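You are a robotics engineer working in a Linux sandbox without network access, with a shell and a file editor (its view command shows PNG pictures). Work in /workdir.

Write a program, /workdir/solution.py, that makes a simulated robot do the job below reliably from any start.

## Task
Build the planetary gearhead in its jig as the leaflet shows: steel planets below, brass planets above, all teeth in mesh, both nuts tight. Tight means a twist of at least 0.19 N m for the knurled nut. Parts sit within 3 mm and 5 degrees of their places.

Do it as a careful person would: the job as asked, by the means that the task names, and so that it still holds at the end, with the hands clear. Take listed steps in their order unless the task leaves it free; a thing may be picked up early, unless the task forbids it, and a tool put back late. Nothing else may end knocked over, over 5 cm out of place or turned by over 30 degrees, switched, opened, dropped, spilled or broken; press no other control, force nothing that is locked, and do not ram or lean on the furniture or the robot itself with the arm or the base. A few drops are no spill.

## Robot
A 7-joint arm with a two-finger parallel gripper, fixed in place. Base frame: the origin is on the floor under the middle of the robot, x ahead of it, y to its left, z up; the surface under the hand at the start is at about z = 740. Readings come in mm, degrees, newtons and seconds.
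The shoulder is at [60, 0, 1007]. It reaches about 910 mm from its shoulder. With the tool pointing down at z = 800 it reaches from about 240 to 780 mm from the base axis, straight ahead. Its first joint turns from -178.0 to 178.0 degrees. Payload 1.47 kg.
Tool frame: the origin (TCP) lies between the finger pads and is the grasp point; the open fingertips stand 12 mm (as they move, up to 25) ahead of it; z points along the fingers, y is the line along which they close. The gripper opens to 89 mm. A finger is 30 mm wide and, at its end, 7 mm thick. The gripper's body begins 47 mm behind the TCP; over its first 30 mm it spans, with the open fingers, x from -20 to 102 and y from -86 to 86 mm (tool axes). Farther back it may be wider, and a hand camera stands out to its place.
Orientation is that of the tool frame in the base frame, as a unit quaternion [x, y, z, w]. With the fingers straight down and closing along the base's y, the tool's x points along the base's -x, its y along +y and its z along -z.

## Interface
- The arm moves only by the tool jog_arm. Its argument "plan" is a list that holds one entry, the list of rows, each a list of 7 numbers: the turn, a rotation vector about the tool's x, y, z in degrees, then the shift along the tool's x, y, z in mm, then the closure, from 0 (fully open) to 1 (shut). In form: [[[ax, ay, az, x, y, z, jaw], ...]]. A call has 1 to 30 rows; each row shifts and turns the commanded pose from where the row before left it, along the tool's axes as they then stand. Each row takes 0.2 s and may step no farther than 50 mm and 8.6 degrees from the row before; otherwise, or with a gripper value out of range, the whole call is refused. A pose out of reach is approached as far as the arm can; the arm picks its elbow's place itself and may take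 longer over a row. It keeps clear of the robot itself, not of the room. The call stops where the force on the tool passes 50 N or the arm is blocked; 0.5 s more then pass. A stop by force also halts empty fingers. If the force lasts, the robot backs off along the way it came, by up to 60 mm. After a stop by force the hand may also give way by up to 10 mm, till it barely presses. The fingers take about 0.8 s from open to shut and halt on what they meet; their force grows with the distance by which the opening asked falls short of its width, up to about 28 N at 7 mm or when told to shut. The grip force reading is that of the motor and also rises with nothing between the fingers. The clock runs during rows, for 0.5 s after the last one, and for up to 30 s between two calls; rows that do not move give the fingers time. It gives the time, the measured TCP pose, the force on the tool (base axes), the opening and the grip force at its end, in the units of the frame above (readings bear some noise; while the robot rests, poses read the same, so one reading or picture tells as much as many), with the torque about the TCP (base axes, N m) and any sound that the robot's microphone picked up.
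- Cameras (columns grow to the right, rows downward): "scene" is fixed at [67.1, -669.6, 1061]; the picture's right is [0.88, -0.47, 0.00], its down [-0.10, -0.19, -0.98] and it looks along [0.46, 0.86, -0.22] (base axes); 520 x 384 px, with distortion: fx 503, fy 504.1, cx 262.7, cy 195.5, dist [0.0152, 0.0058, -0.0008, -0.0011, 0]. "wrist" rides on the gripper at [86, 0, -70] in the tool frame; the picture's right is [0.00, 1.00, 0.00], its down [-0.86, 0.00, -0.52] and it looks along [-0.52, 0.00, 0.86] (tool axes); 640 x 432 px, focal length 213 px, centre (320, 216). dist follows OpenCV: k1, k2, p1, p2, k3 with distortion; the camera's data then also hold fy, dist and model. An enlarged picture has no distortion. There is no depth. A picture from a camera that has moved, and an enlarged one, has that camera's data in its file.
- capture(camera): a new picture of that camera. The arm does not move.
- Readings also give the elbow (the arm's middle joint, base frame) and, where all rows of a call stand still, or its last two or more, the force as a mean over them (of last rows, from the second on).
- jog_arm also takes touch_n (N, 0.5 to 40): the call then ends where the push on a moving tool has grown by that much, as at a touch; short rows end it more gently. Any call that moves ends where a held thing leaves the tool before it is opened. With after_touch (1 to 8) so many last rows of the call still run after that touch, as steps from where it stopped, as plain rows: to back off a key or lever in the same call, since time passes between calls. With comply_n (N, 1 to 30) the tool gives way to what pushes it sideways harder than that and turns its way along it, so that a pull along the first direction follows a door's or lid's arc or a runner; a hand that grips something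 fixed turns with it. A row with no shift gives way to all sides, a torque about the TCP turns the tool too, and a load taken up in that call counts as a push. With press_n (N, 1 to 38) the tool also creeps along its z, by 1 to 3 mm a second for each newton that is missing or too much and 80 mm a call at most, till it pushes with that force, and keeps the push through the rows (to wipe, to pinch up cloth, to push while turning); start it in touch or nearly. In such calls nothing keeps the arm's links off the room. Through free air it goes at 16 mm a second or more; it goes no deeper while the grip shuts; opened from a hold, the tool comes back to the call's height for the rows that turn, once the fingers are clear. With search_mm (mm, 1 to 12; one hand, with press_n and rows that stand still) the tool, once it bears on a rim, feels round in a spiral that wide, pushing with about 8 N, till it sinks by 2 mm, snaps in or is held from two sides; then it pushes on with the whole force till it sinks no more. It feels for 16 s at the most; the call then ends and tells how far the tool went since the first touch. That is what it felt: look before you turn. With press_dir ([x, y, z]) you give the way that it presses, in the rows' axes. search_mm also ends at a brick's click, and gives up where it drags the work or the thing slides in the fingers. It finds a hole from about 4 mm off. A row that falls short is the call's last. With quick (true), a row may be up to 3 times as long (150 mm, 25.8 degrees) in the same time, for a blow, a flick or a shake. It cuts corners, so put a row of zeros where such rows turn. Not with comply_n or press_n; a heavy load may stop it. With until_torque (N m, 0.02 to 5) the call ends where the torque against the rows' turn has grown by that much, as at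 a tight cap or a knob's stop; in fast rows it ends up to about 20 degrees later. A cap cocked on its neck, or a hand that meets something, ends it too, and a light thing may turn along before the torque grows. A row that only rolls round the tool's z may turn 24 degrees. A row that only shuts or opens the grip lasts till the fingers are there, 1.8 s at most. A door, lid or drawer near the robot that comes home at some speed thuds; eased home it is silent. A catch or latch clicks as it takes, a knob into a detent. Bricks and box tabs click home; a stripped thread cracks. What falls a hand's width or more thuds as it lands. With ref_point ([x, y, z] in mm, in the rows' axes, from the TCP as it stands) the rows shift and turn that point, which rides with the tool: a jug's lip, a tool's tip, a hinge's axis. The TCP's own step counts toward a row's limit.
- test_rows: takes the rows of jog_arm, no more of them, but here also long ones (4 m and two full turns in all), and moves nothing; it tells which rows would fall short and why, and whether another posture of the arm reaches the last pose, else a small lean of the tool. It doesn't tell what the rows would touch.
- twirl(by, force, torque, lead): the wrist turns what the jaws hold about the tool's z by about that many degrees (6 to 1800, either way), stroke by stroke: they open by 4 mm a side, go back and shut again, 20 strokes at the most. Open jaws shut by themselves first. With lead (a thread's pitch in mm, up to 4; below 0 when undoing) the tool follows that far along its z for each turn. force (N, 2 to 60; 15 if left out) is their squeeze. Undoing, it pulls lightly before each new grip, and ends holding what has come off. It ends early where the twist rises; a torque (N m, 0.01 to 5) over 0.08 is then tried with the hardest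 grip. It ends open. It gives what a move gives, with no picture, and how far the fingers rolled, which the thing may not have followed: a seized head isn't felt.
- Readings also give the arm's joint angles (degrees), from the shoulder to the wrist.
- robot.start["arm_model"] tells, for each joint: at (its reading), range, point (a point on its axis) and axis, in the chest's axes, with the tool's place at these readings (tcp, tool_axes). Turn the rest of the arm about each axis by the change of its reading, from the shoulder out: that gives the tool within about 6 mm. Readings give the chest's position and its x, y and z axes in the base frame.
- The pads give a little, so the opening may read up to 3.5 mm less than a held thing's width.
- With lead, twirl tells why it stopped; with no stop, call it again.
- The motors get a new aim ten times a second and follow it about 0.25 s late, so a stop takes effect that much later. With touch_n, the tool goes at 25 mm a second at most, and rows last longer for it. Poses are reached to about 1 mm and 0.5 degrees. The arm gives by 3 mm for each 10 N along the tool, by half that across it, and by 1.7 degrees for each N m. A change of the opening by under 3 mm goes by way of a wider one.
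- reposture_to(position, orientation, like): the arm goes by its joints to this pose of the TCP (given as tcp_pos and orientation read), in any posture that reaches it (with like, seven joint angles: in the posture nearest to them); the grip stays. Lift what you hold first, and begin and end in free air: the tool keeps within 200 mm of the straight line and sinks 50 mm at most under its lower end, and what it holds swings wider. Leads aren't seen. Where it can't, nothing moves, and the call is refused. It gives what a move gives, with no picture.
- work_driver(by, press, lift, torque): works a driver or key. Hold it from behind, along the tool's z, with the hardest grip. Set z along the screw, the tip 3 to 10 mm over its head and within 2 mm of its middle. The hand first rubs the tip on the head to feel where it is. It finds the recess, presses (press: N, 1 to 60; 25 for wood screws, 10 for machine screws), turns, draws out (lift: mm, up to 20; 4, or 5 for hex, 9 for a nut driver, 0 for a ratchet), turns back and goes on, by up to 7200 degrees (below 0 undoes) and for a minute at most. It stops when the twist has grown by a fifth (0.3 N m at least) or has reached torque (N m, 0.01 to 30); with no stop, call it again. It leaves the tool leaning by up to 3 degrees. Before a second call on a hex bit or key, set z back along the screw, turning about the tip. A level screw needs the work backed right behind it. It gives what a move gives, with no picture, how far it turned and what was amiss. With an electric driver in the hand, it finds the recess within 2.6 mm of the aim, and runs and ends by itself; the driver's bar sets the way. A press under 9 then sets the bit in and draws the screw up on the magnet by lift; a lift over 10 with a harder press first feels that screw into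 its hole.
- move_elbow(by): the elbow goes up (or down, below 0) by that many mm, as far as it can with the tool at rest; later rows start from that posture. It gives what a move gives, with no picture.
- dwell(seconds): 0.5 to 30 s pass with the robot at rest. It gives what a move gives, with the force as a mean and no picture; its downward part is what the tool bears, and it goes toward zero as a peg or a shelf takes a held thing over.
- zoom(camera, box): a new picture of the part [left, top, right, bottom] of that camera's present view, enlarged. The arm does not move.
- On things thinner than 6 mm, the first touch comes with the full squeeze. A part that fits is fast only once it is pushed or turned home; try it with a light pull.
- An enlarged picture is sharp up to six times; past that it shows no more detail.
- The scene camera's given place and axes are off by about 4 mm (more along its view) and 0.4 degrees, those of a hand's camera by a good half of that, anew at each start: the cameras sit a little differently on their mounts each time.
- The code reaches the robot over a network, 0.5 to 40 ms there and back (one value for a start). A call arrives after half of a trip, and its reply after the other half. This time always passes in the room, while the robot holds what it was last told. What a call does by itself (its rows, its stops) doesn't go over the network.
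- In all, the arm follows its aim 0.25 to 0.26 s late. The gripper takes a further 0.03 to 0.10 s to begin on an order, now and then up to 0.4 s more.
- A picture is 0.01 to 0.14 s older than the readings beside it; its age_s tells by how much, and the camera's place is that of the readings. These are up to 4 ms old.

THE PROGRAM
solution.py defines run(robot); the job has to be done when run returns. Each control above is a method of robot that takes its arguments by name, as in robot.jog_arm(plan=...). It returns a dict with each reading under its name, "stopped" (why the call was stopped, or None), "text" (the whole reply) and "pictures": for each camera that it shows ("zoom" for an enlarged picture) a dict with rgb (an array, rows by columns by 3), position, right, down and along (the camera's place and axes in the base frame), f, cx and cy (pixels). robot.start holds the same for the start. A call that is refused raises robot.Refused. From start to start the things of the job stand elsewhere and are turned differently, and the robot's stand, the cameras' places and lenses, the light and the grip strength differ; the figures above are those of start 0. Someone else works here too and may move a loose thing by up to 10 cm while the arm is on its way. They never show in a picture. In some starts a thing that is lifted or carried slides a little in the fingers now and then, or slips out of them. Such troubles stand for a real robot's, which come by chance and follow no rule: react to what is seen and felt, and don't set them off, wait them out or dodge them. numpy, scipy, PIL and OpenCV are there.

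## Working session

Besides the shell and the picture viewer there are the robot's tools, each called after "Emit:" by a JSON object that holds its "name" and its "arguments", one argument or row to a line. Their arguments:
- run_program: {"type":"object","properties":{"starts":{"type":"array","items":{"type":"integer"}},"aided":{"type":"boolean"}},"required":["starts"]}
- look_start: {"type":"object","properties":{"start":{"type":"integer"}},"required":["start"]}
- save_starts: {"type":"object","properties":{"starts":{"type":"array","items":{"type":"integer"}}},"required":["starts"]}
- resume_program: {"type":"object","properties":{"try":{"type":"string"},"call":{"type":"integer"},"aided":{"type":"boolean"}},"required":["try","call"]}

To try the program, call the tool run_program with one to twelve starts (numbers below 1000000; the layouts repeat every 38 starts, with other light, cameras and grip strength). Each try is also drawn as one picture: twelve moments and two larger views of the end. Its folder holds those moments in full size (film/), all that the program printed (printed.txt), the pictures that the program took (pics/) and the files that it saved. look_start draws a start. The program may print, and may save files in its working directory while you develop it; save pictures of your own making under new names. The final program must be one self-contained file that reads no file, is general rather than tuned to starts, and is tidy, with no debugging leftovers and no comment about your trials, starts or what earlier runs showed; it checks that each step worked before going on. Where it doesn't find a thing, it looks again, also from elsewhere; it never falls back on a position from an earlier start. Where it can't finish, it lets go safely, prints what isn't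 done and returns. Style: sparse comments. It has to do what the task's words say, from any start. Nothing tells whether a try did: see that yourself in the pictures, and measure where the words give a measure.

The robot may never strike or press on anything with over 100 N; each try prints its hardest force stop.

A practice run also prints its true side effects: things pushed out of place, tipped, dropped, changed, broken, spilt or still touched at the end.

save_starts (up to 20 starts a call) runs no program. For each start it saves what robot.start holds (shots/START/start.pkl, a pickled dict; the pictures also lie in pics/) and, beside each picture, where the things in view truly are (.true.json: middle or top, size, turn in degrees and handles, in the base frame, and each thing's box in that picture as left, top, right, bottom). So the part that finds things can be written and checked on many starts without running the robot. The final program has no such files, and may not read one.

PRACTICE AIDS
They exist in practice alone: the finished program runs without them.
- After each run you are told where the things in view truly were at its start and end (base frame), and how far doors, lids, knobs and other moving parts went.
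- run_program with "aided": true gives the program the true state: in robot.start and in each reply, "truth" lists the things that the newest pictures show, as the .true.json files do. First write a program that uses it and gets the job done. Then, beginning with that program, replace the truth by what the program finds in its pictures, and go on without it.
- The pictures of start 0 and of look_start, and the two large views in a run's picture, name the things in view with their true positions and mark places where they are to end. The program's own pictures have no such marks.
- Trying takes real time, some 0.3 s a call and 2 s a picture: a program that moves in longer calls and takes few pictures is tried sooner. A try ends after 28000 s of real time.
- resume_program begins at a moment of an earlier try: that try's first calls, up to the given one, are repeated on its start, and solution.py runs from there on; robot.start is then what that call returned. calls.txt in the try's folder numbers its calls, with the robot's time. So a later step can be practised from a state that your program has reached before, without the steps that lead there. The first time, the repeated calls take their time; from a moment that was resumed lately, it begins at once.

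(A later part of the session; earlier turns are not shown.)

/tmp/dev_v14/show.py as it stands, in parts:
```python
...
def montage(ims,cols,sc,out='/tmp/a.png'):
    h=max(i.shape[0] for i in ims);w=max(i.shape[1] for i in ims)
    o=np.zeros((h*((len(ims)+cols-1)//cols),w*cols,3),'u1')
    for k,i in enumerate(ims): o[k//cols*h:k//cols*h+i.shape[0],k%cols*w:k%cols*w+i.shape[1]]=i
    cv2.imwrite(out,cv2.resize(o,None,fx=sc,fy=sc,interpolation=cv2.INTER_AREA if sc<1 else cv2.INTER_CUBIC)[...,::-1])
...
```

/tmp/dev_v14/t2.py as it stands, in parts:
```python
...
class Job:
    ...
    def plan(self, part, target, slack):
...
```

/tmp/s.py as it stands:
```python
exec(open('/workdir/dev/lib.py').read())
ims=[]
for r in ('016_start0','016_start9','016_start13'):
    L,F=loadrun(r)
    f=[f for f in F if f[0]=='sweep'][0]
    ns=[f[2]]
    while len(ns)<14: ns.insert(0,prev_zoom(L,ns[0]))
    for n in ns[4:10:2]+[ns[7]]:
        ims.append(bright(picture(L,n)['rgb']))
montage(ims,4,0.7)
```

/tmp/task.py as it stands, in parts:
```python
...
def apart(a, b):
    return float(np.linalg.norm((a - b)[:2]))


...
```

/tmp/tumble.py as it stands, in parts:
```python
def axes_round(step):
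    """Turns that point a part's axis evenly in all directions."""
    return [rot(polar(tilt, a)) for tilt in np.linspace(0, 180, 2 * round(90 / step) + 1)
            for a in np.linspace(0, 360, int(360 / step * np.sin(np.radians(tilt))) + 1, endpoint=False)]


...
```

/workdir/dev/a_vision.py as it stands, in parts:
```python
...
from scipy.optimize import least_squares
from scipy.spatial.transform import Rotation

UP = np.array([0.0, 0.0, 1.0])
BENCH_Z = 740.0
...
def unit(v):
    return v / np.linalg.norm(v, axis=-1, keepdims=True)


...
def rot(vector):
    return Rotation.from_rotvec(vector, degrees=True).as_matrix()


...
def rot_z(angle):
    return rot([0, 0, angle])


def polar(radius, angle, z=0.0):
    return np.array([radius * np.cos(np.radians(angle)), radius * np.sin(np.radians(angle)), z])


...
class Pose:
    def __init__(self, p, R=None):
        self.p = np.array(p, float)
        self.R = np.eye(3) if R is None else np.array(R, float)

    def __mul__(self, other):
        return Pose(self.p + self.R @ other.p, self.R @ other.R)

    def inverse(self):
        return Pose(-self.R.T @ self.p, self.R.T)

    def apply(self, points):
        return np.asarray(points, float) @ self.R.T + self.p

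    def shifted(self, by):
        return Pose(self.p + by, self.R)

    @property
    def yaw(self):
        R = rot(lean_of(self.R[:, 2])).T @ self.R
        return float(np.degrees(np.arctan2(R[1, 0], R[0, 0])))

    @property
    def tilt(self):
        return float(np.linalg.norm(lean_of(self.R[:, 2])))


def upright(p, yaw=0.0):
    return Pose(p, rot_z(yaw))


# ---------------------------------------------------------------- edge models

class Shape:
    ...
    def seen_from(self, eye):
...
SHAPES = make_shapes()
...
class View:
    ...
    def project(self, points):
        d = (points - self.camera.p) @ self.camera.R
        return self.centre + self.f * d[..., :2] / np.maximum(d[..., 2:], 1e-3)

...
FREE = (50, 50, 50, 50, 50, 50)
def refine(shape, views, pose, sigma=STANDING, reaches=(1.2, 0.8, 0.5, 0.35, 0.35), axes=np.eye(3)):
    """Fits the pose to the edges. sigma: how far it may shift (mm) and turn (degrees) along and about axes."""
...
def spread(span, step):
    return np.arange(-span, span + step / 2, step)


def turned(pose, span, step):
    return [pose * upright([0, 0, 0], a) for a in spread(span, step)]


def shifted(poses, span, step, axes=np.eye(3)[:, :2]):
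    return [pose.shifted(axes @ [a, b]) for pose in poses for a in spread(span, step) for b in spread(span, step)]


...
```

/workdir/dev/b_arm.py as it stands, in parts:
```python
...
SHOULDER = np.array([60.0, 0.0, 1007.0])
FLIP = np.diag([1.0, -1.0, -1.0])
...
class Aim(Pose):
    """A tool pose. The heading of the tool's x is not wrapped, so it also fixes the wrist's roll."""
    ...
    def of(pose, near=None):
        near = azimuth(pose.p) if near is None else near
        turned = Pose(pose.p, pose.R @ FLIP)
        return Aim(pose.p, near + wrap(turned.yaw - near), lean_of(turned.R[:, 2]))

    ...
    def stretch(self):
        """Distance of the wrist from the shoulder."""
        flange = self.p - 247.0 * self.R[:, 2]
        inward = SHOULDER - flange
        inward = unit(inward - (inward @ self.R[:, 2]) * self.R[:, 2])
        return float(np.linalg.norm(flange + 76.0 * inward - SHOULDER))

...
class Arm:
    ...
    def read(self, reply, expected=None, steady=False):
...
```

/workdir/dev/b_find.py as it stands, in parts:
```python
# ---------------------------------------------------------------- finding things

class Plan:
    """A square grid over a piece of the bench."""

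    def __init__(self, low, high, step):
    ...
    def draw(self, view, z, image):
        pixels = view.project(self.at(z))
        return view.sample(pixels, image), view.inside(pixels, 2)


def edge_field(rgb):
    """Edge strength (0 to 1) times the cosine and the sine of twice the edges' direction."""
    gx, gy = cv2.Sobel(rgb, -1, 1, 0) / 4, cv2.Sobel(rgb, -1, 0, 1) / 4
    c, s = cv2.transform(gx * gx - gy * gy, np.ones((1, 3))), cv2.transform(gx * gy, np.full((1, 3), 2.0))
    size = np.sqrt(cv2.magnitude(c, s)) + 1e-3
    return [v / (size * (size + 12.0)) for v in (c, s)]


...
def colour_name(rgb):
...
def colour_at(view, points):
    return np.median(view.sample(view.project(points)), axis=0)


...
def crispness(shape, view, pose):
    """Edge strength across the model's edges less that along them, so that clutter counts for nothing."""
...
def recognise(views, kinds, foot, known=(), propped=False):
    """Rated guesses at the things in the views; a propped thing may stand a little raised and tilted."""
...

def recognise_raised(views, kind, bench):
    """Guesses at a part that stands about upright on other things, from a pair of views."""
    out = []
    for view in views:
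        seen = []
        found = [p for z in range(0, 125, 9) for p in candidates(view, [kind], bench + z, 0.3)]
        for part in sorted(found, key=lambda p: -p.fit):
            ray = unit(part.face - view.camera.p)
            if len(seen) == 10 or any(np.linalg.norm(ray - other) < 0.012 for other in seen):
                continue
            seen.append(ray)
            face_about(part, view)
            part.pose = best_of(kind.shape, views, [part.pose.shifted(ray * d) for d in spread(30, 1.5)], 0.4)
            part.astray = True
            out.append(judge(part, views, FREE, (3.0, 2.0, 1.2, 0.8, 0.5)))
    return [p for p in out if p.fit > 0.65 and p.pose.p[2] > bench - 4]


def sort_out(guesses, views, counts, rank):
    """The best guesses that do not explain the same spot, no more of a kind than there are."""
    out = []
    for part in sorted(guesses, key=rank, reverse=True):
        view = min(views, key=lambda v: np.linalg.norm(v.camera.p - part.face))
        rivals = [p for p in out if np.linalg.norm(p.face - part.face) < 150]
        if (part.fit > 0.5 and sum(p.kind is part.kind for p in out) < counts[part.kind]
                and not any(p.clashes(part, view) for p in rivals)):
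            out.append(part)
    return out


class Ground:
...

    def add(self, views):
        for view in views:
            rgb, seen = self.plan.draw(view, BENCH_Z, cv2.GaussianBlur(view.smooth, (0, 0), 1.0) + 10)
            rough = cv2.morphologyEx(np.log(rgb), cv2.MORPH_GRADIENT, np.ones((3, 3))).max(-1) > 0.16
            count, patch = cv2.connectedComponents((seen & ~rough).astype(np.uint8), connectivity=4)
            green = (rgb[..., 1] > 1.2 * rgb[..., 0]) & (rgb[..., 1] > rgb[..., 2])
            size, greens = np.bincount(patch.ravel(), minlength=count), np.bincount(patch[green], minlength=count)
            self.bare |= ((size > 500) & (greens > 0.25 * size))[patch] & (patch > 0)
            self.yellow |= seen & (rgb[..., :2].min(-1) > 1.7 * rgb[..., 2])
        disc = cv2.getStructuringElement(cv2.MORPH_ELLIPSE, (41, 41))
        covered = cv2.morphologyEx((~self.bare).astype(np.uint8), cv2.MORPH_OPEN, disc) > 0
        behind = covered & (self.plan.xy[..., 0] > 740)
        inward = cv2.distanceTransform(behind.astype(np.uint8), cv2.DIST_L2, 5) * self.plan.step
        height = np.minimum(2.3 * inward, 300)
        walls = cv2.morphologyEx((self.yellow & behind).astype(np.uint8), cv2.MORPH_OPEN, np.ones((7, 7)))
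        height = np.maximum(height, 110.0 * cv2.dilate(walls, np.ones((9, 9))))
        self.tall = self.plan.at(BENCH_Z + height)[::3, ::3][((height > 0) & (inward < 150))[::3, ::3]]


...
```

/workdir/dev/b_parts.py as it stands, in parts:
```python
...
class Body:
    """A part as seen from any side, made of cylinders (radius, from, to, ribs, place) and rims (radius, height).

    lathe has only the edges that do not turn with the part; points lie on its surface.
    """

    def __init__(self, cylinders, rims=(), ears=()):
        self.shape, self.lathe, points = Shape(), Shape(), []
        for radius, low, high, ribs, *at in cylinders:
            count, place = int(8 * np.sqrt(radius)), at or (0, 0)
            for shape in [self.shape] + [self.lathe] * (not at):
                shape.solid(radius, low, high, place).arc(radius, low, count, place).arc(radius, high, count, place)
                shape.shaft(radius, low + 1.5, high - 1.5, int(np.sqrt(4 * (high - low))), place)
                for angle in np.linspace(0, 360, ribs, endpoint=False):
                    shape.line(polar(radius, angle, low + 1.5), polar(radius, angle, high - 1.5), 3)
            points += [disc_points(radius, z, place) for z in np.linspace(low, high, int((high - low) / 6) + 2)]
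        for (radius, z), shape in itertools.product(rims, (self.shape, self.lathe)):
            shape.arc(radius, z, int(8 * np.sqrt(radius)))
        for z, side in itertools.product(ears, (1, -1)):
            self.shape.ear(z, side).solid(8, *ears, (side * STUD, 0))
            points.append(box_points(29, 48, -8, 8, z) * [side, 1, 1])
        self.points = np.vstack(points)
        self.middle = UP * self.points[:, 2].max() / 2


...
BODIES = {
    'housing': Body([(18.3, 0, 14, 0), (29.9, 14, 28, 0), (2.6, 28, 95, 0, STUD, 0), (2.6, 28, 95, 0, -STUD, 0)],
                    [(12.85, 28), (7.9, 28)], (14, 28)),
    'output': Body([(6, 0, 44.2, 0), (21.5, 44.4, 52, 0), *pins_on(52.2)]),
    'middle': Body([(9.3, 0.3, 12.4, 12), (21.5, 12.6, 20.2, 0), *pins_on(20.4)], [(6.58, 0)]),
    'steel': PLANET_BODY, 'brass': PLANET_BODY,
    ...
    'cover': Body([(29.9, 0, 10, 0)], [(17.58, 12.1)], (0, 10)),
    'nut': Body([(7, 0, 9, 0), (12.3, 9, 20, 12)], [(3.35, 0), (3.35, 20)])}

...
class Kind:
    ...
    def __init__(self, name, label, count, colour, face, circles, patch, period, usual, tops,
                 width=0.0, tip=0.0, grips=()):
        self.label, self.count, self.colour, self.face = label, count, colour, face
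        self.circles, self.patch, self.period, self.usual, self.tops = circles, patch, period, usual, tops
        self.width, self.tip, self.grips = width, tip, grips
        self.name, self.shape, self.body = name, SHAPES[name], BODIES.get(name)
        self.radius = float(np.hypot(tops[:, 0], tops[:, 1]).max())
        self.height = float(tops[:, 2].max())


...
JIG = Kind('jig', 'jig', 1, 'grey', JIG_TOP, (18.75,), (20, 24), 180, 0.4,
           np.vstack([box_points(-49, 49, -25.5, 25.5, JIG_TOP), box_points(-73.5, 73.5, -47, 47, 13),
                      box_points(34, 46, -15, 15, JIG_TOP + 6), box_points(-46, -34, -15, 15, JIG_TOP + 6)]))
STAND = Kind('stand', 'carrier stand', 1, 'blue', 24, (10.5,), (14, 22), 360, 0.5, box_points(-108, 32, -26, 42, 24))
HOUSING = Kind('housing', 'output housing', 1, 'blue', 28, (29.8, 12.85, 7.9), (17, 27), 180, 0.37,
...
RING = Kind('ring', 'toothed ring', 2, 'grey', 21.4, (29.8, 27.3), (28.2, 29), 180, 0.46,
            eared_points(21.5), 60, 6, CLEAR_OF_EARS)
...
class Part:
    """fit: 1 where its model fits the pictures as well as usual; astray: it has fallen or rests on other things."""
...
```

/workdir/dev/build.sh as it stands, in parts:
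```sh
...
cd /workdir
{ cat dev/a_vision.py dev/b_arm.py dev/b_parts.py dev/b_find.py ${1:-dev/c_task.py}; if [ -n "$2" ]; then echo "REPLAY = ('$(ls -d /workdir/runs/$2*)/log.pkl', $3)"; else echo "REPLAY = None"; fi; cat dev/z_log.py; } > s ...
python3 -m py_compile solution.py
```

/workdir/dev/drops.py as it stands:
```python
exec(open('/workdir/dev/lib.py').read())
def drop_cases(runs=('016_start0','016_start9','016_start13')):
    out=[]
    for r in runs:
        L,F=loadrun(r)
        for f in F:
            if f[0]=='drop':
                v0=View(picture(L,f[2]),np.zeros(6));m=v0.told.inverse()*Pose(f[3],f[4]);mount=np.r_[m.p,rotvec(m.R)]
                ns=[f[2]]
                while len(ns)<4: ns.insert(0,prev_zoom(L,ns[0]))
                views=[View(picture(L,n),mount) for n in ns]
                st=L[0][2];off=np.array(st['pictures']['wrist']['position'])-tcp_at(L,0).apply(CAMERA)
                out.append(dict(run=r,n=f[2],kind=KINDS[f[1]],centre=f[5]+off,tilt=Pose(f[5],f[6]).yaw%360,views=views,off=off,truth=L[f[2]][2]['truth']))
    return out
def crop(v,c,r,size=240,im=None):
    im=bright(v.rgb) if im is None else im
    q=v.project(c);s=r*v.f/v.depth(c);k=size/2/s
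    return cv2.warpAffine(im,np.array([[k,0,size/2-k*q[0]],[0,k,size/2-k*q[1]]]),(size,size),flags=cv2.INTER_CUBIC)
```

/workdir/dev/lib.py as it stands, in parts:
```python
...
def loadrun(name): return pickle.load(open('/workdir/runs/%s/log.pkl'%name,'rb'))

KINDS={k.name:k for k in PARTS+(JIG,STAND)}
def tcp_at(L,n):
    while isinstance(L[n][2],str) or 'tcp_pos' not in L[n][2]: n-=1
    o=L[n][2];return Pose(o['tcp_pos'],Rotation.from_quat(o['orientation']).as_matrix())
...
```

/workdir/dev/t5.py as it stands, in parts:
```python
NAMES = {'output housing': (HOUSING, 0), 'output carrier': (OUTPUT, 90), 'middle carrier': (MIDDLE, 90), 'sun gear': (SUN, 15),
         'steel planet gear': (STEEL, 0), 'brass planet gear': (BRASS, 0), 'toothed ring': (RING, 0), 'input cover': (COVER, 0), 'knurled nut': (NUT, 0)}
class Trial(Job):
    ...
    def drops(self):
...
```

View /tmp/a.png

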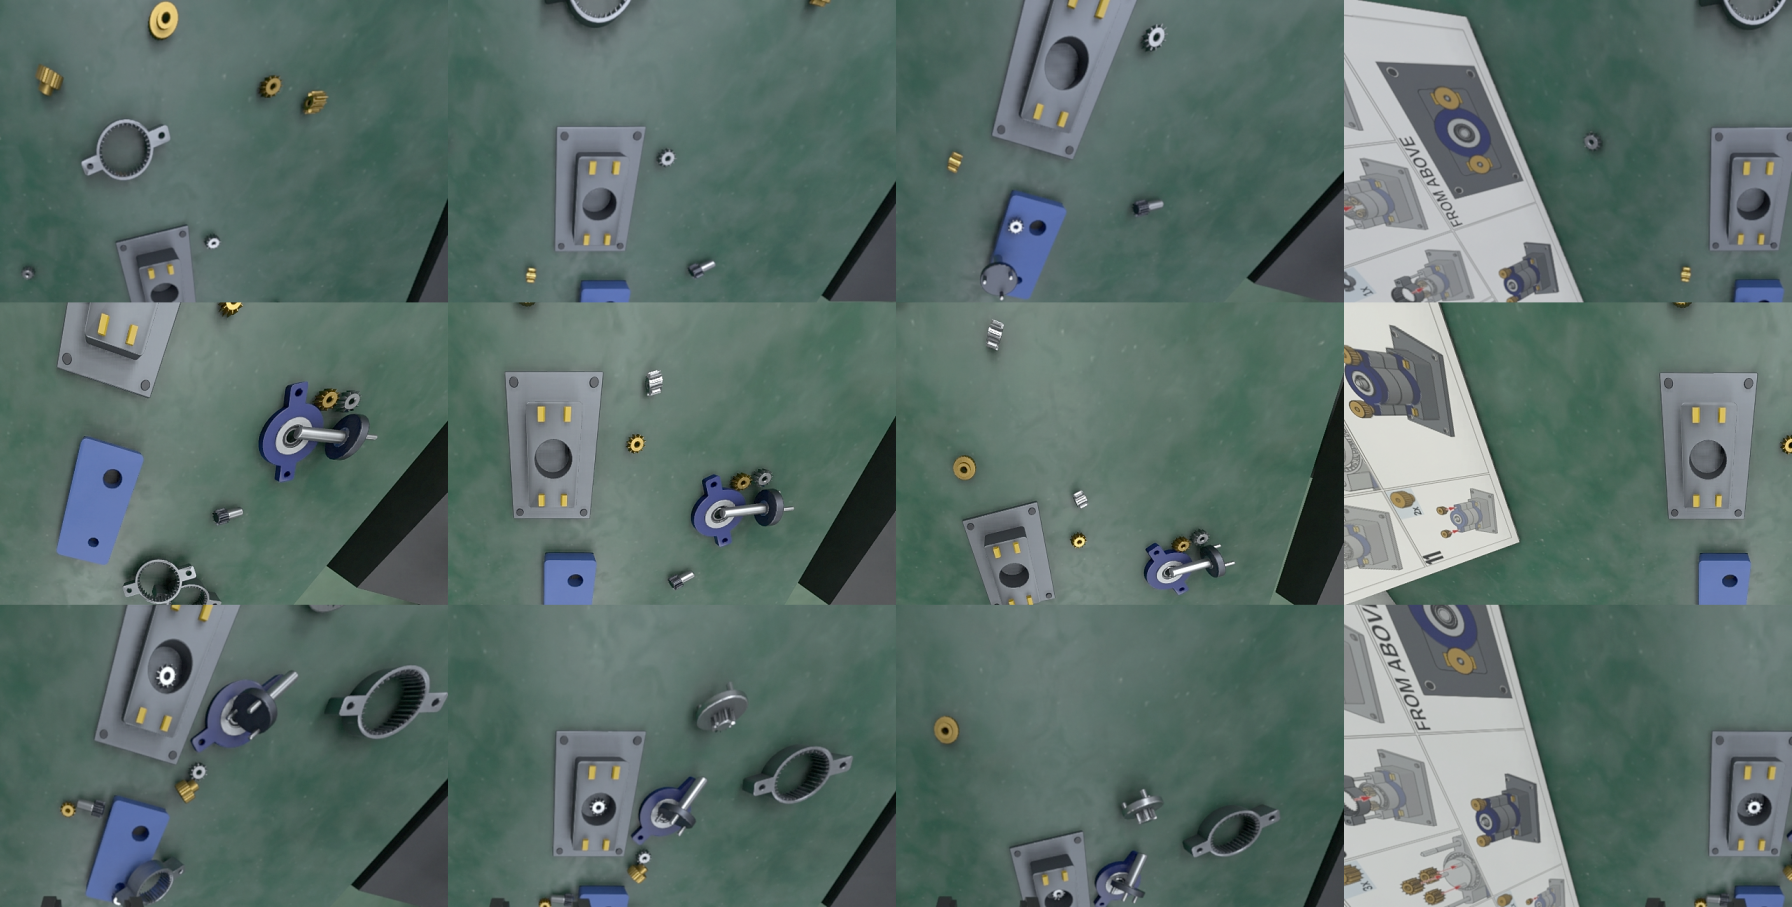

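```bash
cd /workdir; cat > /tmp/k.py <<'E'
exec(open('/workdir/dev/lib.py').read())
L,F=loadrun('016_start0')
m=L[0][2]['arm_model']
print(m if not isinstance(m,dict) else {k:v for k,v in m.items()})
def bend(a):
    flange=a.p-247*a.R[:,2];inward=SHOULDER-flange;inward=unit(inward-(inward@a.R[:,2])*a.R[:,2])
    w=flange+76*inward-SHOULDER;d=np.linalg.norm(w)
    up=unit(UP-unit(w)*unit(w)[2])
    c=np.clip((d*d+350**2-295**2)/(2*d*350),-1,1)
    f=unit(w)*c-up*np.sqrt(1-c*c)
    return np.degrees(np.arccos(f@a.R[:,2])),d
rows=[]
for r in ('016_start0','016_start9','016_start13','015_start5'):
    L,F=loadrun(r)
    for n in range(1,len(L)):
        o=L[n][2]
        if L[n][0] in('jog_arm','reposture_to') and not isinstance(o,str):
            a=Aim.of(tcp_at(L,n));j=o['joint angles']
            if np.linalg.norm(a.lean)>15 or n%60==0: 
                rows.append((r[4:],n,apart(a.p,SHOULDER) if 0 else np.hypot(*(a.p-SHOULDER)[:2]),a.p[2],np.linalg.norm(a.lean),*bend(a),j))
last=None
for x in rows:
    if last and last[0]==x[0] and x[1]-last[1]<3 and abs(last[4]-x[4])<3: last=x;continue
    last=x;print('%s %d r%.0f z%.0f lean%.0f bend%.0f d%.0f'%x[:7],np.round(x[7]).astype(int))
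E
python3 /tmp/k.py
```

```text
{'at': [67.28, -20.89, -30.84, 120.32, -10.79, 78.03, -139.61], 'range': [[-175.0, 175.0], [-116.0, 118.0], [-175.0, 175.0], [-3.0, 181.0], [-175.0, 175.0], [-95.0, 178.0], [-175.0, 175.0]], 'point': [[60.0, 0.0, 0.0], [60.0, 0.0, 0.0], [19.6, -96.4, 273.7], [60.7, -67.9, 289.8], [337.3, 148.4, 293.3], [337.3, 148.4, 293.3], [395.3, 197.6, 196.3]], 'axis': [[0.0, 0.0, 1.0], [-0.9224, 0.3862, 0.0], [-0.1377, -0.3289, 0.9343], [-0.6071, 0.7733, 0.1828], [0.7451, 0.6339, -0.2073], [-0.648, 0.7616, -0.0003], [0.0003, -0.0001, -1.0]], 'slides': [False, False, False, False, False, False, False], 'tcp': [395.3, 197.6, 46.5], 'tool_axes': [[-1.0, -0.0001, -0.0003], [-0.0001, 1.0, -0.0001], [0.0003, -0.0001, -1.0]]}
start0 26 r526 z892 lean20 bend98 d558 [-12  33  23  84  -9  85 -78]
start0 30 r427 z887 lean20 bend57 d345 [-20  -5  35 138 -24  44   3]
start0 34 r423 z888 lean20 bend51 d322 [  2  -8  -3 143  28  38   8]
start0 40 r525 z891 lean20 bend97 d557 [ 3 31  2 85  0 84 95]
start0 60 r402 z783 lean0 bend43 d327 [  5   8  13 143  -4  30   1]
start0 65 r378 z853 lean35 bend1 d174 [ 36 -14  -8 172  23 -14 -17]
start0 120 r601 z784 lean0 bend61 d526 [ 31  45 -38  93  33  53 -22]
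start0 122 r619 z838 lean35 bend9 d415 [ 26  28 -18 118  62   2 -51]
start0 180 r583 z794 lean0 bend59 d508 [-17  34 -13 100  10  47 -14]
start0 182 r600 z848 lean35 bend9 d396 [-25  21  -2 127  22  -4 -19]
start0 237 r487 z840 lean35 bend1 d283 [  9   8  20 152  13 -14 -12]
start0 275 r338 z840 lean35 bend4 d134 [-20 -18  11 180 -26 -18  19]
start0 300 r520 z894 lean0 bend67 d464 [-28  14  -3 112   0  54  -1]
start0 313 r540 z844 lean35 bend4 d337 [-29  14   0 141   2 -10  -1]
start0 360 r620 z838 lean0 bend70 d549 [ 11  41 -30  87  22  59 -13]
start0 374 r385 z837 lean35 bend7 d181 [-66  -9  39 170 -29 -21  23]
start0 413 r459 z839 lean35 bend2 d256 [-54   4  14 157   7 -16  -6]
start0 420 r646 z793 lean0 bend68 d571 [-43  57  47  77 -44  64  18]
start0 426 r546 z855 lean60 bend40 d309 [-106   21   55  134 -169   27  153]
start0 453 r479 z833 lean35 bend3 d276 [ -86   19   60  138 -109    7   90]
start0 466 r507 z849 lean60 bend46 d274 [-136   43   78  144 -161   37  122]
start0 510 r479 z838 lean35 bend2 d276 [-41   8  33 152  28 -16 -25]
start0 524 r479 z835 lean60 bend53 d254 [-22  28   8 158   1 -66  -4]
start9 26 r570 z892 lean20 bend104 d601 [-10  43  16  67 -10  91 -84]
start9 30 r471 z889 lean20 bend54 d376 [-12   2  19 131 -29  43  -1]
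start9 38 r571 z893 lean20 bend105 d602 [-6 42  9 67 -5 91 93]
start9 60 r377 z783 lean0 bend41 d302 [-20   4  31 148  -4  28   3]
start9 64 r419 z852 lean35 bend0 d216 [ 56  -6 -27 164  31 -14 -25]
start9 100 r306 z880 lean35 bend21 d106 [ 37 -55 -47 180 -78  24  46]
start9 136 r398 z839 lean35 bend6 d194 [-22  -6  13 169 -10 -19   8]
start9 150 r419 z838 lean60 bend61 d200 [-26  28  24 168   5 -74 -12]
start9 180 r513 z869 lean0 bend63 d450 [ 15  16 -25 115   9  50   3]
start9 215 r379 z840 lean35 bend5 d176 [-48 -10  23 172 -24 -19  18]
start9 228 r335 z868 lean60 bend68 d117 [  -6  -36   38  175  171   25 -149]
start9 237 r349 z877 lean26 bend54 d254 [ -66  107  118  137   98  -95 -175]
start9 240 r501 z795 lean0 bend52 d427 [ -75   72   75   83  110  -78 -143]
start9 286 r559 z840 lean60 bend41 d326 [-38  32  12 143   3 -54  -7]
start9 309 r506 z846 lean35 bend2 d302 [  2   9  -6 148 -13 -12  11]
start9 346 r437 z838 lean35 bend4 d233 [ 78   1 -40 162  -3 -18   3]
start9 360 r334 z883 lean60 bend60 d106 [  -7  -41   37  175  168   20 -144]
start9 420 r503 z1000 lean0 bend83 d490 [-25   5  10 105  -1  70   0]
start13 26 r521 z891 lean20 bend96 d551 [ 18  31 -17  87   9  84 -91]
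start13 30 r424 z888 lean20 bend57 d342 [ 20  -5  -3 139 -28  45   6]
start13 38 r521 z892 lean20 bend97 d552 [ 15  31 -13  86   8  84  90]
start13 61 r500 z852 lean35 bend2 d296 [ 21   7   6 149   6 -11  -5]
start13 120 r494 z794 lean0 bend51 d420 [ 30  26 -43 122  28  42 -13]
start13 240 r573 z787 lean0 bend58 d498 [ 22  33  -1 103   1  44 -20]
start13 263 r499 z851 lean35 bend2 d295 [ 18   7  15 149  20 -11 -17]
start13 300 r619 z886 lean35 bend16 d417 [ 48  19  -5 123  12   3 -10]
start13 313 r619 z887 lean60 bend28 d372 [ 41  28   2 133   1 -41  -1]
start5 26 r523 z892 lean20 bend97 d554 [-17  31  16  86  -9  84 -89]
start5 30 r424 z889 lean20 bend50 d323 [-27  -9  28 143 -22  37 -12]
start5 38 r525 z893 lean20 bend97 d556 [-21  32  22  85 -12  85  93]
start5 120 r353 z770 lean0 bend37 d277 [-19   3   4 153   0  24  38]
start5 180 r622 z794 lean0 bend65 d547 [-24  41 -12  88  10  52 -46]
start5 420 r336 z796 lean0 bend42 d263 [-13  -5   5 156   1  29  51]
```

```bash
cd /workdir; cp -r dev /workdir/dev_bak_015; python3 - <<'E'
import re
s=open('dev/b_find.py').read()
a=s.index('def recognise_raised');b=s.index('def sort_out')
s=s[:a]+'''def axes_round(step):
    """Turns that point a part's axis evenly in all directions."""
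    return [rot(polar(tilt, a)) for tilt in np.linspace(0, 180, 2 * round(90 / step) + 1)
            for a in np.linspace(0, 360, int(360 / step * np.sin(np.radians(tilt))) + 1, endpoint=False)]


class Sketch:
    """A view's edges, coarse and smeared, to rate rough poses quickly."""

    def __init__(self, view, spot):
        self.view, shrink = view, min(1.0, view.depth(spot) / view.f / 0.6)
        small = cv2.resize(view.smooth, None, fx=shrink, fy=shrink, interpolation=cv2.INTER_AREA)
        self.field = cv2.GaussianBlur(np.dstack(edge_field(small)), (0, 0), 1.5)
        self.f, self.centre = np.float32(view.f * shrink), np.float32((view.centre + 0.5) * shrink - 0.5)

    def rate(self, shape, pose, shifts):
        view, camera = self.view, self.view.camera
        points, tangents, _ = shape.seen_from(pose.inverse().apply(camera.p))
        points = pose.apply(points)
        along = view.project(points + tangents @ pose.R.T) - view.project(points)
        turn = 2 * np.arctan2(along[:, 1], along[:, 0])
        d = np.float32(camera.inverse().apply(points)).T[:, None] + np.float32(shifts @ camera.R).T[..., None]
        x, y = d[:2] * (self.f / d[2]) + self.centre[:, None, None]
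        field = cv2.remap(self.field, x, y, cv2.INTER_LINEAR).reshape(len(shifts), -1)
        return field @ np.float32(np.c_[-np.cos(turn), -np.sin(turn)].ravel()) / np.sqrt(len(points))


def surface(points, places, radius):
    """Height of the highest point within the radius of each place."""
    groups = cKDTree(points[:, :2]).query_ball_point(places[..., :2].reshape(-1, 2), radius)
    return np.array([points[group, 2].max(initial=0.0) for group in groups])


def resting_places(kind, spot, span, points, bench):
    """Places for a part's middle, each with the height of a surface on which it might rest there."""
    step = 2.0 if span < 50 else 2.5
    grid = np.array([[spot[0] + x, spot[1] + y, bench] for x in spread(span, step) for y in spread(span, step)
                     if np.hypot(x, y) < 1.1 * span])
    places, levels = [grid], np.round((points[:, 2] - bench) / 4)
    for level in np.unique(levels):
        z = surface(points[levels == level], grid, 0.6 * kind.body.size)
        places.append(np.c_[grid[:, :2], z][z > 0])
    return np.vstack([p + UP * rise for p in places for rise in ((0, 7, 14) if kind.period == 180 else (0,))])


def recognise_any_way(views, kind, spot, span, things, bench):
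    """The best guess at a part in any attitude near the spot, on the bench or on the known things."""
    body, sketches = kind.body, [Sketch(view, spot) for view in views]
    solid = np.vstack([p.tops for p in things if p.kind is not RING or kind is RING])
    places = resting_places(kind, spot, span, np.vstack([p.tops for p in things]), bench)
    depth = surface(solid, places, 3.5) - places[:, 2]
    rough, tried, out = [], [], []
    for R in axes_round(np.clip(250 / body.size, 9, 18)):
        rise = -((body.round_points - body.middle) @ R[2]).min()
        pose, free = Pose(spot - R @ body.middle, R), places[depth < rise + 2] + UP * rise - spot
        for shifts in np.array_split(free, len(free) // 1500 + 1):
            score = sum(sketch.rate(body.lathe, pose, shifts) for sketch in sketches)
            rough.append((score.max(), Part(kind, pose.shifted(shifts[score.argmax()]))))
    for _, part in sorted(rough, key=lambda guess: -guess[0]):
        if len(tried) < 6 + span // 5 and not any(
                p.pose.R[:, 2] @ part.pose.R[:, 2] > 0.94 and np.linalg.norm(p.middle - part.middle) < 6 for p in tried):
            tried.append(part)
    for part in tried:
        pose = refine(body.lathe, views, part.pose, (9, 9, 4, 9, 9, 9), (3.0, 2.0, 1.2, 0.8))[0]
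        pose = max(turned(pose, kind.period / 2, 3), key=lambda p: sum(rate(body.shape, v, [p], 0.3) for v in views))
        pose = refine(body.shape, views, pose, FREE, (1.2, 0.8, 0.5))[0]
        if kind.either_way and pose.tilt > 90:
            pose = pose * Pose(2 * body.middle, FLIP)
        part = Part(kind, pose, np.mean([crispness(body.shape, v, pose) for v in views]) / ANY_WAY_FIT, True)
        inner = pose.apply(0.85 * (body.shape.points - body.middle) + body.middle)
        if (pose.apply(body.points)[:, 2].min() > bench - 3.5 and part.middle[2] > surface(solid, part.middle, 3.5) - 2
                and kind.colour in [colour_name(colour_at(v, inner)) for v in views]):
            out.append(part)
    return max(out, key=lambda p: p.fit + 0.1 * (not p.fallen), default=Part(kind, Pose(spot), 0.0))


'''+s[b:]
s=s.replace('''# ---------------------------------------------------------------- finding things
''','''# ---------------------------------------------------------------- finding things

ANY_WAY_FIT = 0.33

''')
a=s.index('    def add(self, views):');b=s.index('        disc = cv2.getStr')
s=s[:a]+'''    def bare_in(self, view):
        """Large smooth patches of the bench's colour; also what is yellow."""
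        rgb, seen = self.plan.draw(view, BENCH_Z, cv2.GaussianBlur(view.smooth, (0, 0), 1.0) + 10)
        rough = cv2.morphologyEx(np.log(rgb), cv2.MORPH_GRADIENT, np.ones((3, 3))).max(-1) > 0.16
        count, patch = cv2.connectedComponents((seen & ~rough).astype(np.uint8), connectivity=4)
        green = (rgb[..., 1] > 1.2 * rgb[..., 0]) & (rgb[..., 1] > rgb[..., 2])
        size, greens = np.bincount(patch.ravel(), minlength=count), np.bincount(patch[green], minlength=count)
        bare = ((size > 500) & (greens > 0.25 * size))[patch] & (patch > 0)
        return bare, seen & (rgb[..., :2].min(-1) > 1.7 * rgb[..., 2])

    def strangers(self, views, things, kind):
        """Spots where something of about the kind's size that is none of the things hides the bench, likeliest first."""
        found, corner, step = [], self.plan.xy[0, 0], self.plan.step
        for view in views:
            eye, known = view.camera.p, np.zeros(self.bare.shape, np.uint8)
            for thing in things:
                points = np.vstack([thing.tops, thing.tops * [1, 1, 0] + UP * BENCH_Z])
                shade = eye + (points - eye) * (BENCH_Z - eye[2]) / (points[:, 2:] - eye[2])
                cv2.fillConvexPoly(known, cv2.convexHull(np.int32((shade[:, :2] - corner) / step + 0.5)), 1)
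            left = ~self.bare_in(view)[0] & (cv2.dilate(known, np.ones((7, 7))) == 0)
            left = cv2.morphologyEx(left.astype(np.uint8), cv2.MORPH_OPEN, np.ones((5, 5)))
            _, _, stats, centres = cv2.connectedComponentsWithStats(left)
            for area, centre in zip(stats[1:, 4] * step ** 2, centres[1:]):
                share, spot = area / (2 * kind.body.size + 6) ** 2, np.r_[corner + centre * step, BENCH_Z]
                if share < 3 and area < 12000:
                    found.append((min(share, 1 / share, 0.5), spot + (eye - spot) * 12 / (eye[2] - BENCH_Z)))
        spots = []
        while found:
            group = max(([f for f in found if np.linalg.norm(f[1] - spot) < 20] for _, spot in found),
                        key=lambda group: sum(weight for weight, _ in group))
            spots.append(np.mean([spot for _, spot in group], axis=0))
            found = [f for f in found if np.linalg.norm(f[1] - spots[-1]) > 25]
        return spots

    def add(self, views):
        for view in views:
            bare, yellow = self.bare_in(view)
            self.bare |= bare
            self.yellow |= yellow
'''+s[b:]
open('dev/b_find.py','w').write(s)

s=open('dev/a_vision.py').read()
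s=s.replace("from scipy.spatial.transform","from scipy.spatial import cKDTree\nfrom scipy.spatial.transform")
open('dev/a_vision.py','w').write(s)

s=open('dev/b_parts.py').read()
s=s.replace('''    lathe has only the edges that do not turn with the part; points lie on its surface.
''','''    lathe has only the edges that do not turn with the part; points lie on its surface; waist: its widest stretch.
''')
s=s.replace('''        for z, side in itertools.product(ears, (1, -1)):
            self.shape.ear''','''        self.round_points, self.waist = np.vstack(points), max(cylinders)[1:3]
        for z, side in itertools.product(ears, (1, -1)):
            self.shape.ear''')
s=s.replace('''        self.middle = UP * self.points[:, 2].max() / 2
''','''        self.middle = UP * self.lathe.points[:, 2].max() / 2
        self.size = float(np.linalg.norm(self.lathe.points - self.middle, axis=1).max())
''')
s=s.replace("'nut': Body([(7, 0, 9, 0)","'nut': Body([(6.8, 0, 9, 0)")
s=s.replace('''        self.name, self.shape, self.body = name, SHAPES[name], BODIES.get(name)
''','''        self.name, self.shape, self.body = name, SHAPES[name], BODIES.get(name)
        self.either_way = name in ('steel', 'brass', 'ring')
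''')
s=s.replace('''    @property
    def tops(self):
        return self.pose.apply(self.kind.tops)
''','''    @property
    def middle(self):
        return self.pose.apply(self.kind.body.middle)

    @property
    def fallen(self):
        return self.pose.R[2, 2] < np.cos(np.radians(8))

    @property
    def shape(self):
        return self.kind.body.shape if self.fallen else self.kind.shape

    @property
    def tops(self):
        return self.pose.apply(self.kind.body.points if self.fallen else self.kind.tops)
''')
open('dev/b_parts.py','w').write(s)
E
cat > dev/test_any.py <<'E'
exec(open('/workdir/dev/drops.py').read())
C=drop_cases();ims=[];rng=np.random.default_rng(0)
sel=[int(a) for a in sys.argv[1:]] or range(len(C))
OTH={'carrier stand':STAND}
def things_of(c):
    L,F=loadrun(c['run']) if things_of.r!=c['run'] else things_of.d
    things_of.r,things_of.d=c['run'],(L,F)
    jig=[f for f in F if f[0]=='sweep'][0];out=[Part(JIG,Pose(jig[5],jig[6]))]
    st=[f for f in F if f[0]=='stock' and f[1]=='stand']
    for t in c['truth']:
        p=np.array(t['centre'],float)+c['off']
        if t['name'] in NAMES and t['tilt']<3 and np.linalg.norm(p-c['centre'])>3:
            k=KINDS[NAMES[t['name']][0]];out.append(Part(k,upright(p-UP*t['size'][2]/2,t['yaw']+NAMES[t['name']][1])))
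        if t['name']=='carrier stand':
            best=[Pose(upright(p-UP*12,t['yaw']+a).apply([38,-8,0]),rot_z(t['yaw']+a)) for a in (0,90,180,270)]
            out.append(Part(STAND,max(best,key=lambda q:sum(rate(STAND.shape,v,[q],1.0)[0] for v in c['views']))))
    return out
things_of.r=None
for i in sel:
    c=C[i];k=c['kind'];t=time.time();things=things_of(c);bench=things[0].pose.p[2]
    spot=c['centre']+np.r_[np.random.default_rng(i).uniform(-14,14,2),0];spot[2]=bench+12
    p=recognise_any_way(c['views'],k,spot,26,things,bench)
    up=[q.fit for q in recognise(c['views'][:2],[k],bench)+recognise(c['views'][:2],[k],bench+8,(),True) if np.linalg.norm((q.face-c['centre'])[:2])<30 and q.pose.p[2]>bench-3]
    print(i,k.name,'tilt %d/%.1f'%(c['tilt'],p.pose.tilt),p.pose.apply(UP*k.height/2)-c['centre'],'low %.1f'%(p.pose.apply(k.body.points)[:,2].min()-bench),'fit %.2f'%p.fit,'upright %.2f'%max(up+[0]),'%.1fs'%(time.time()-t),flush=True)
    v=c['views'][0];im=bright(v.rgb);P=k.body.shape.seen_from(p.pose.inverse().apply(v.camera.p))[0]
    for q in v.project(p.pose.apply(P)): cv2.circle(im,tuple(int(x) for x in np.round(q*16)),8,(255,0,0),-1,cv2.LINE_AA,4)
    im=crop(v,c['centre'],max(k.radius,k.height/2)*1.3+4,256,im);cv2.putText(im,'%d'%i,(4,16),0,.55,(255,255,0),2);ims.append(im)
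montage(ims,7,1,'/tmp/a%d.png'%(sel[0]%2))
E
export OMP_NUM_THREADS=1 OPENBLAS_NUM_THREADS=1
(timeout 570 python3 dev/test_any.py $(seq 0 2 29) > /tmp/o0 2>&1 &) ; timeout 570 python3 dev/test_any.py $(seq 1 2 29) > /tmp/o1 2>&1; sleep 5; cat /tmp/o0 /tmp/o1 | sort -n
```

```text
0 sun tilt 101/94.0 [-0.28  1.77 -0.97] low -1.2 fit 0.71 upright 0.00 15.6s
1 output tilt 0/2.1 [ 0.37 -0.49  0.04] low 23.8 fit 1.06 upright 0.50 45.9s
2 steel tilt 180/5.6 [0.29 0.78 0.12] low -0.6 fit 0.66 upright 1.58 9.5s
3 nut tilt 89/88.4 [0.26 0.39 0.01] low 0.5 fit 0.98 upright 0.27 8.5s
4 middle tilt 180/177.6 [ 0.5  -0.13 -2.68] low -3.0 fit 0.86 upright 0.60 27.0s
5 brass tilt 89/83.1 [ 0.4  -0.01  1.73] low 1.6 fit 0.95 upright 0.27 9.8s
6 steel tilt 0/3.0 [0.63 0.37 0.72] low 24.4 fit 0.70 upright 1.54 7.6s
7 brass tilt 89/85.5 [ 0.51  0.38 -1.29] low -1.2 fit 0.92 upright 0.24 6.7s
8 nut tilt 180/179.1 [-0.38  0.23 -0.04] low -0.4 fit 1.07 upright 0.66 9.0s
9 steel tilt 180/1.5 [-0.09  0.11  0.  ] low -0.1 fit 0.69 upright 1.56 7.9s
10 brass tilt 180/0.9 [ 0.34 -0.15  0.58] low 0.6 fit 0.75 upright 1.37 9.3s
11 cover tilt 23/22.9 [0.58 0.48 0.46] low 0.1 fit 1.34 upright 1.11 60.2s
12 housing tilt 46/45.5 [-0.04 -0.13 -0.47] low -2.0 fit 1.17 upright 0.56 105.1s
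13 sun tilt 101/97.8 [ 1.56 -0.22 -1.37] low -1.2 fit 0.86 upright 0.00 14.3s
14 output tilt 85/85.0 [-0.03 -0.4  -0.13] low -0.4 fit 1.01 upright 0.00 38.4s
15 steel tilt 89/89.7 [ 0.63 -0.61 -0.35] low 0.3 fit 1.00 upright 0.37 8.8s
16 nut tilt 180/179.7 [0.04 0.11 0.17] low 0.1 fit 1.00 upright 0.63 9.4s
17 nut tilt 89/88.6 [ 0.17  0.05 -0.05] low 0.7 fit 0.99 upright 0.39 10.4s
18 steel tilt 89/88.7 [ 0.3   0.3  -0.24] low 0.4 fit 0.93 upright 0.19 7.3s
19 brass tilt 180/0.7 [ 0.7  -0.04  0.63] low 0.9 fit 0.73 upright 1.38 7.2s
20 ring tilt 24/23.7 [-0.1  -0.35  0.06] low 0.2 fit 1.25 upright 0.50 67.4s
21 sun tilt 101/99.0 [-0.99  0.66  1.03] low 1.2 fit 0.81 upright 0.00 13.3s
23 steel tilt 0/1.2 [-0.5   0.18  0.59] low 24.6 fit 0.72 upright 1.57 8.0s
25 middle tilt 134/131.1 [ 0.14 -0.14  0.23] low -0.8 fit 0.78 upright 0.47 24.2s
27 nut tilt 180/179.3 [-0.74  0.22  0.11] low -0.1 fit 1.09 upright 0.62 9.3s
29 housing tilt 89/98.1 [-55.68   0.58  26.75] low 10.2 fit 0.46 upright 0.00 71.9s
```

```bash
cd /workdir; sleep 60; cat /tmp/o0 /tmp/o1 | sort -n | tail -8; python3 - <<'E'
exec(open('/workdir/dev/drops.py').read())
C=drop_cases();ims=[]
for i in (29,22,4,26):
    c=C[i]
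    for v in c['views']: ims.append(crop(v,c['centre'],60 if i==29 else 45,330))
montage(ims,4,1)
E
```

```text
21 sun tilt 101/99.0 [-0.99  0.66  1.03] low 1.2 fit 0.81 upright 0.00 13.3s
22 output tilt 72/71.9 [ 0.35 -0.01  0.29] low 8.6 fit 0.93 upright 0.00 46.5s
23 steel tilt 0/1.2 [-0.5   0.18  0.59] low 24.6 fit 0.72 upright 1.57 8.0s
24 nut tilt 89/87.2 [-0.03 -0.44  0.67] low 1.3 fit 1.00 upright 0.00 9.0s
25 middle tilt 134/131.1 [ 0.14 -0.14  0.23] low -0.8 fit 0.78 upright 0.47 24.2s
26 steel tilt 0/71.3 [-6.57 -3.95 34.46] low 37.7 fit 0.45 upright 1.56 7.3s
27 nut tilt 180/179.3 [-0.74  0.22  0.11] low -0.1 fit 1.09 upright 0.62 9.3s
29 housing tilt 89/98.1 [-55.68   0.58  26.75] low 10.2 fit 0.46 upright 0.00 71.9s
```

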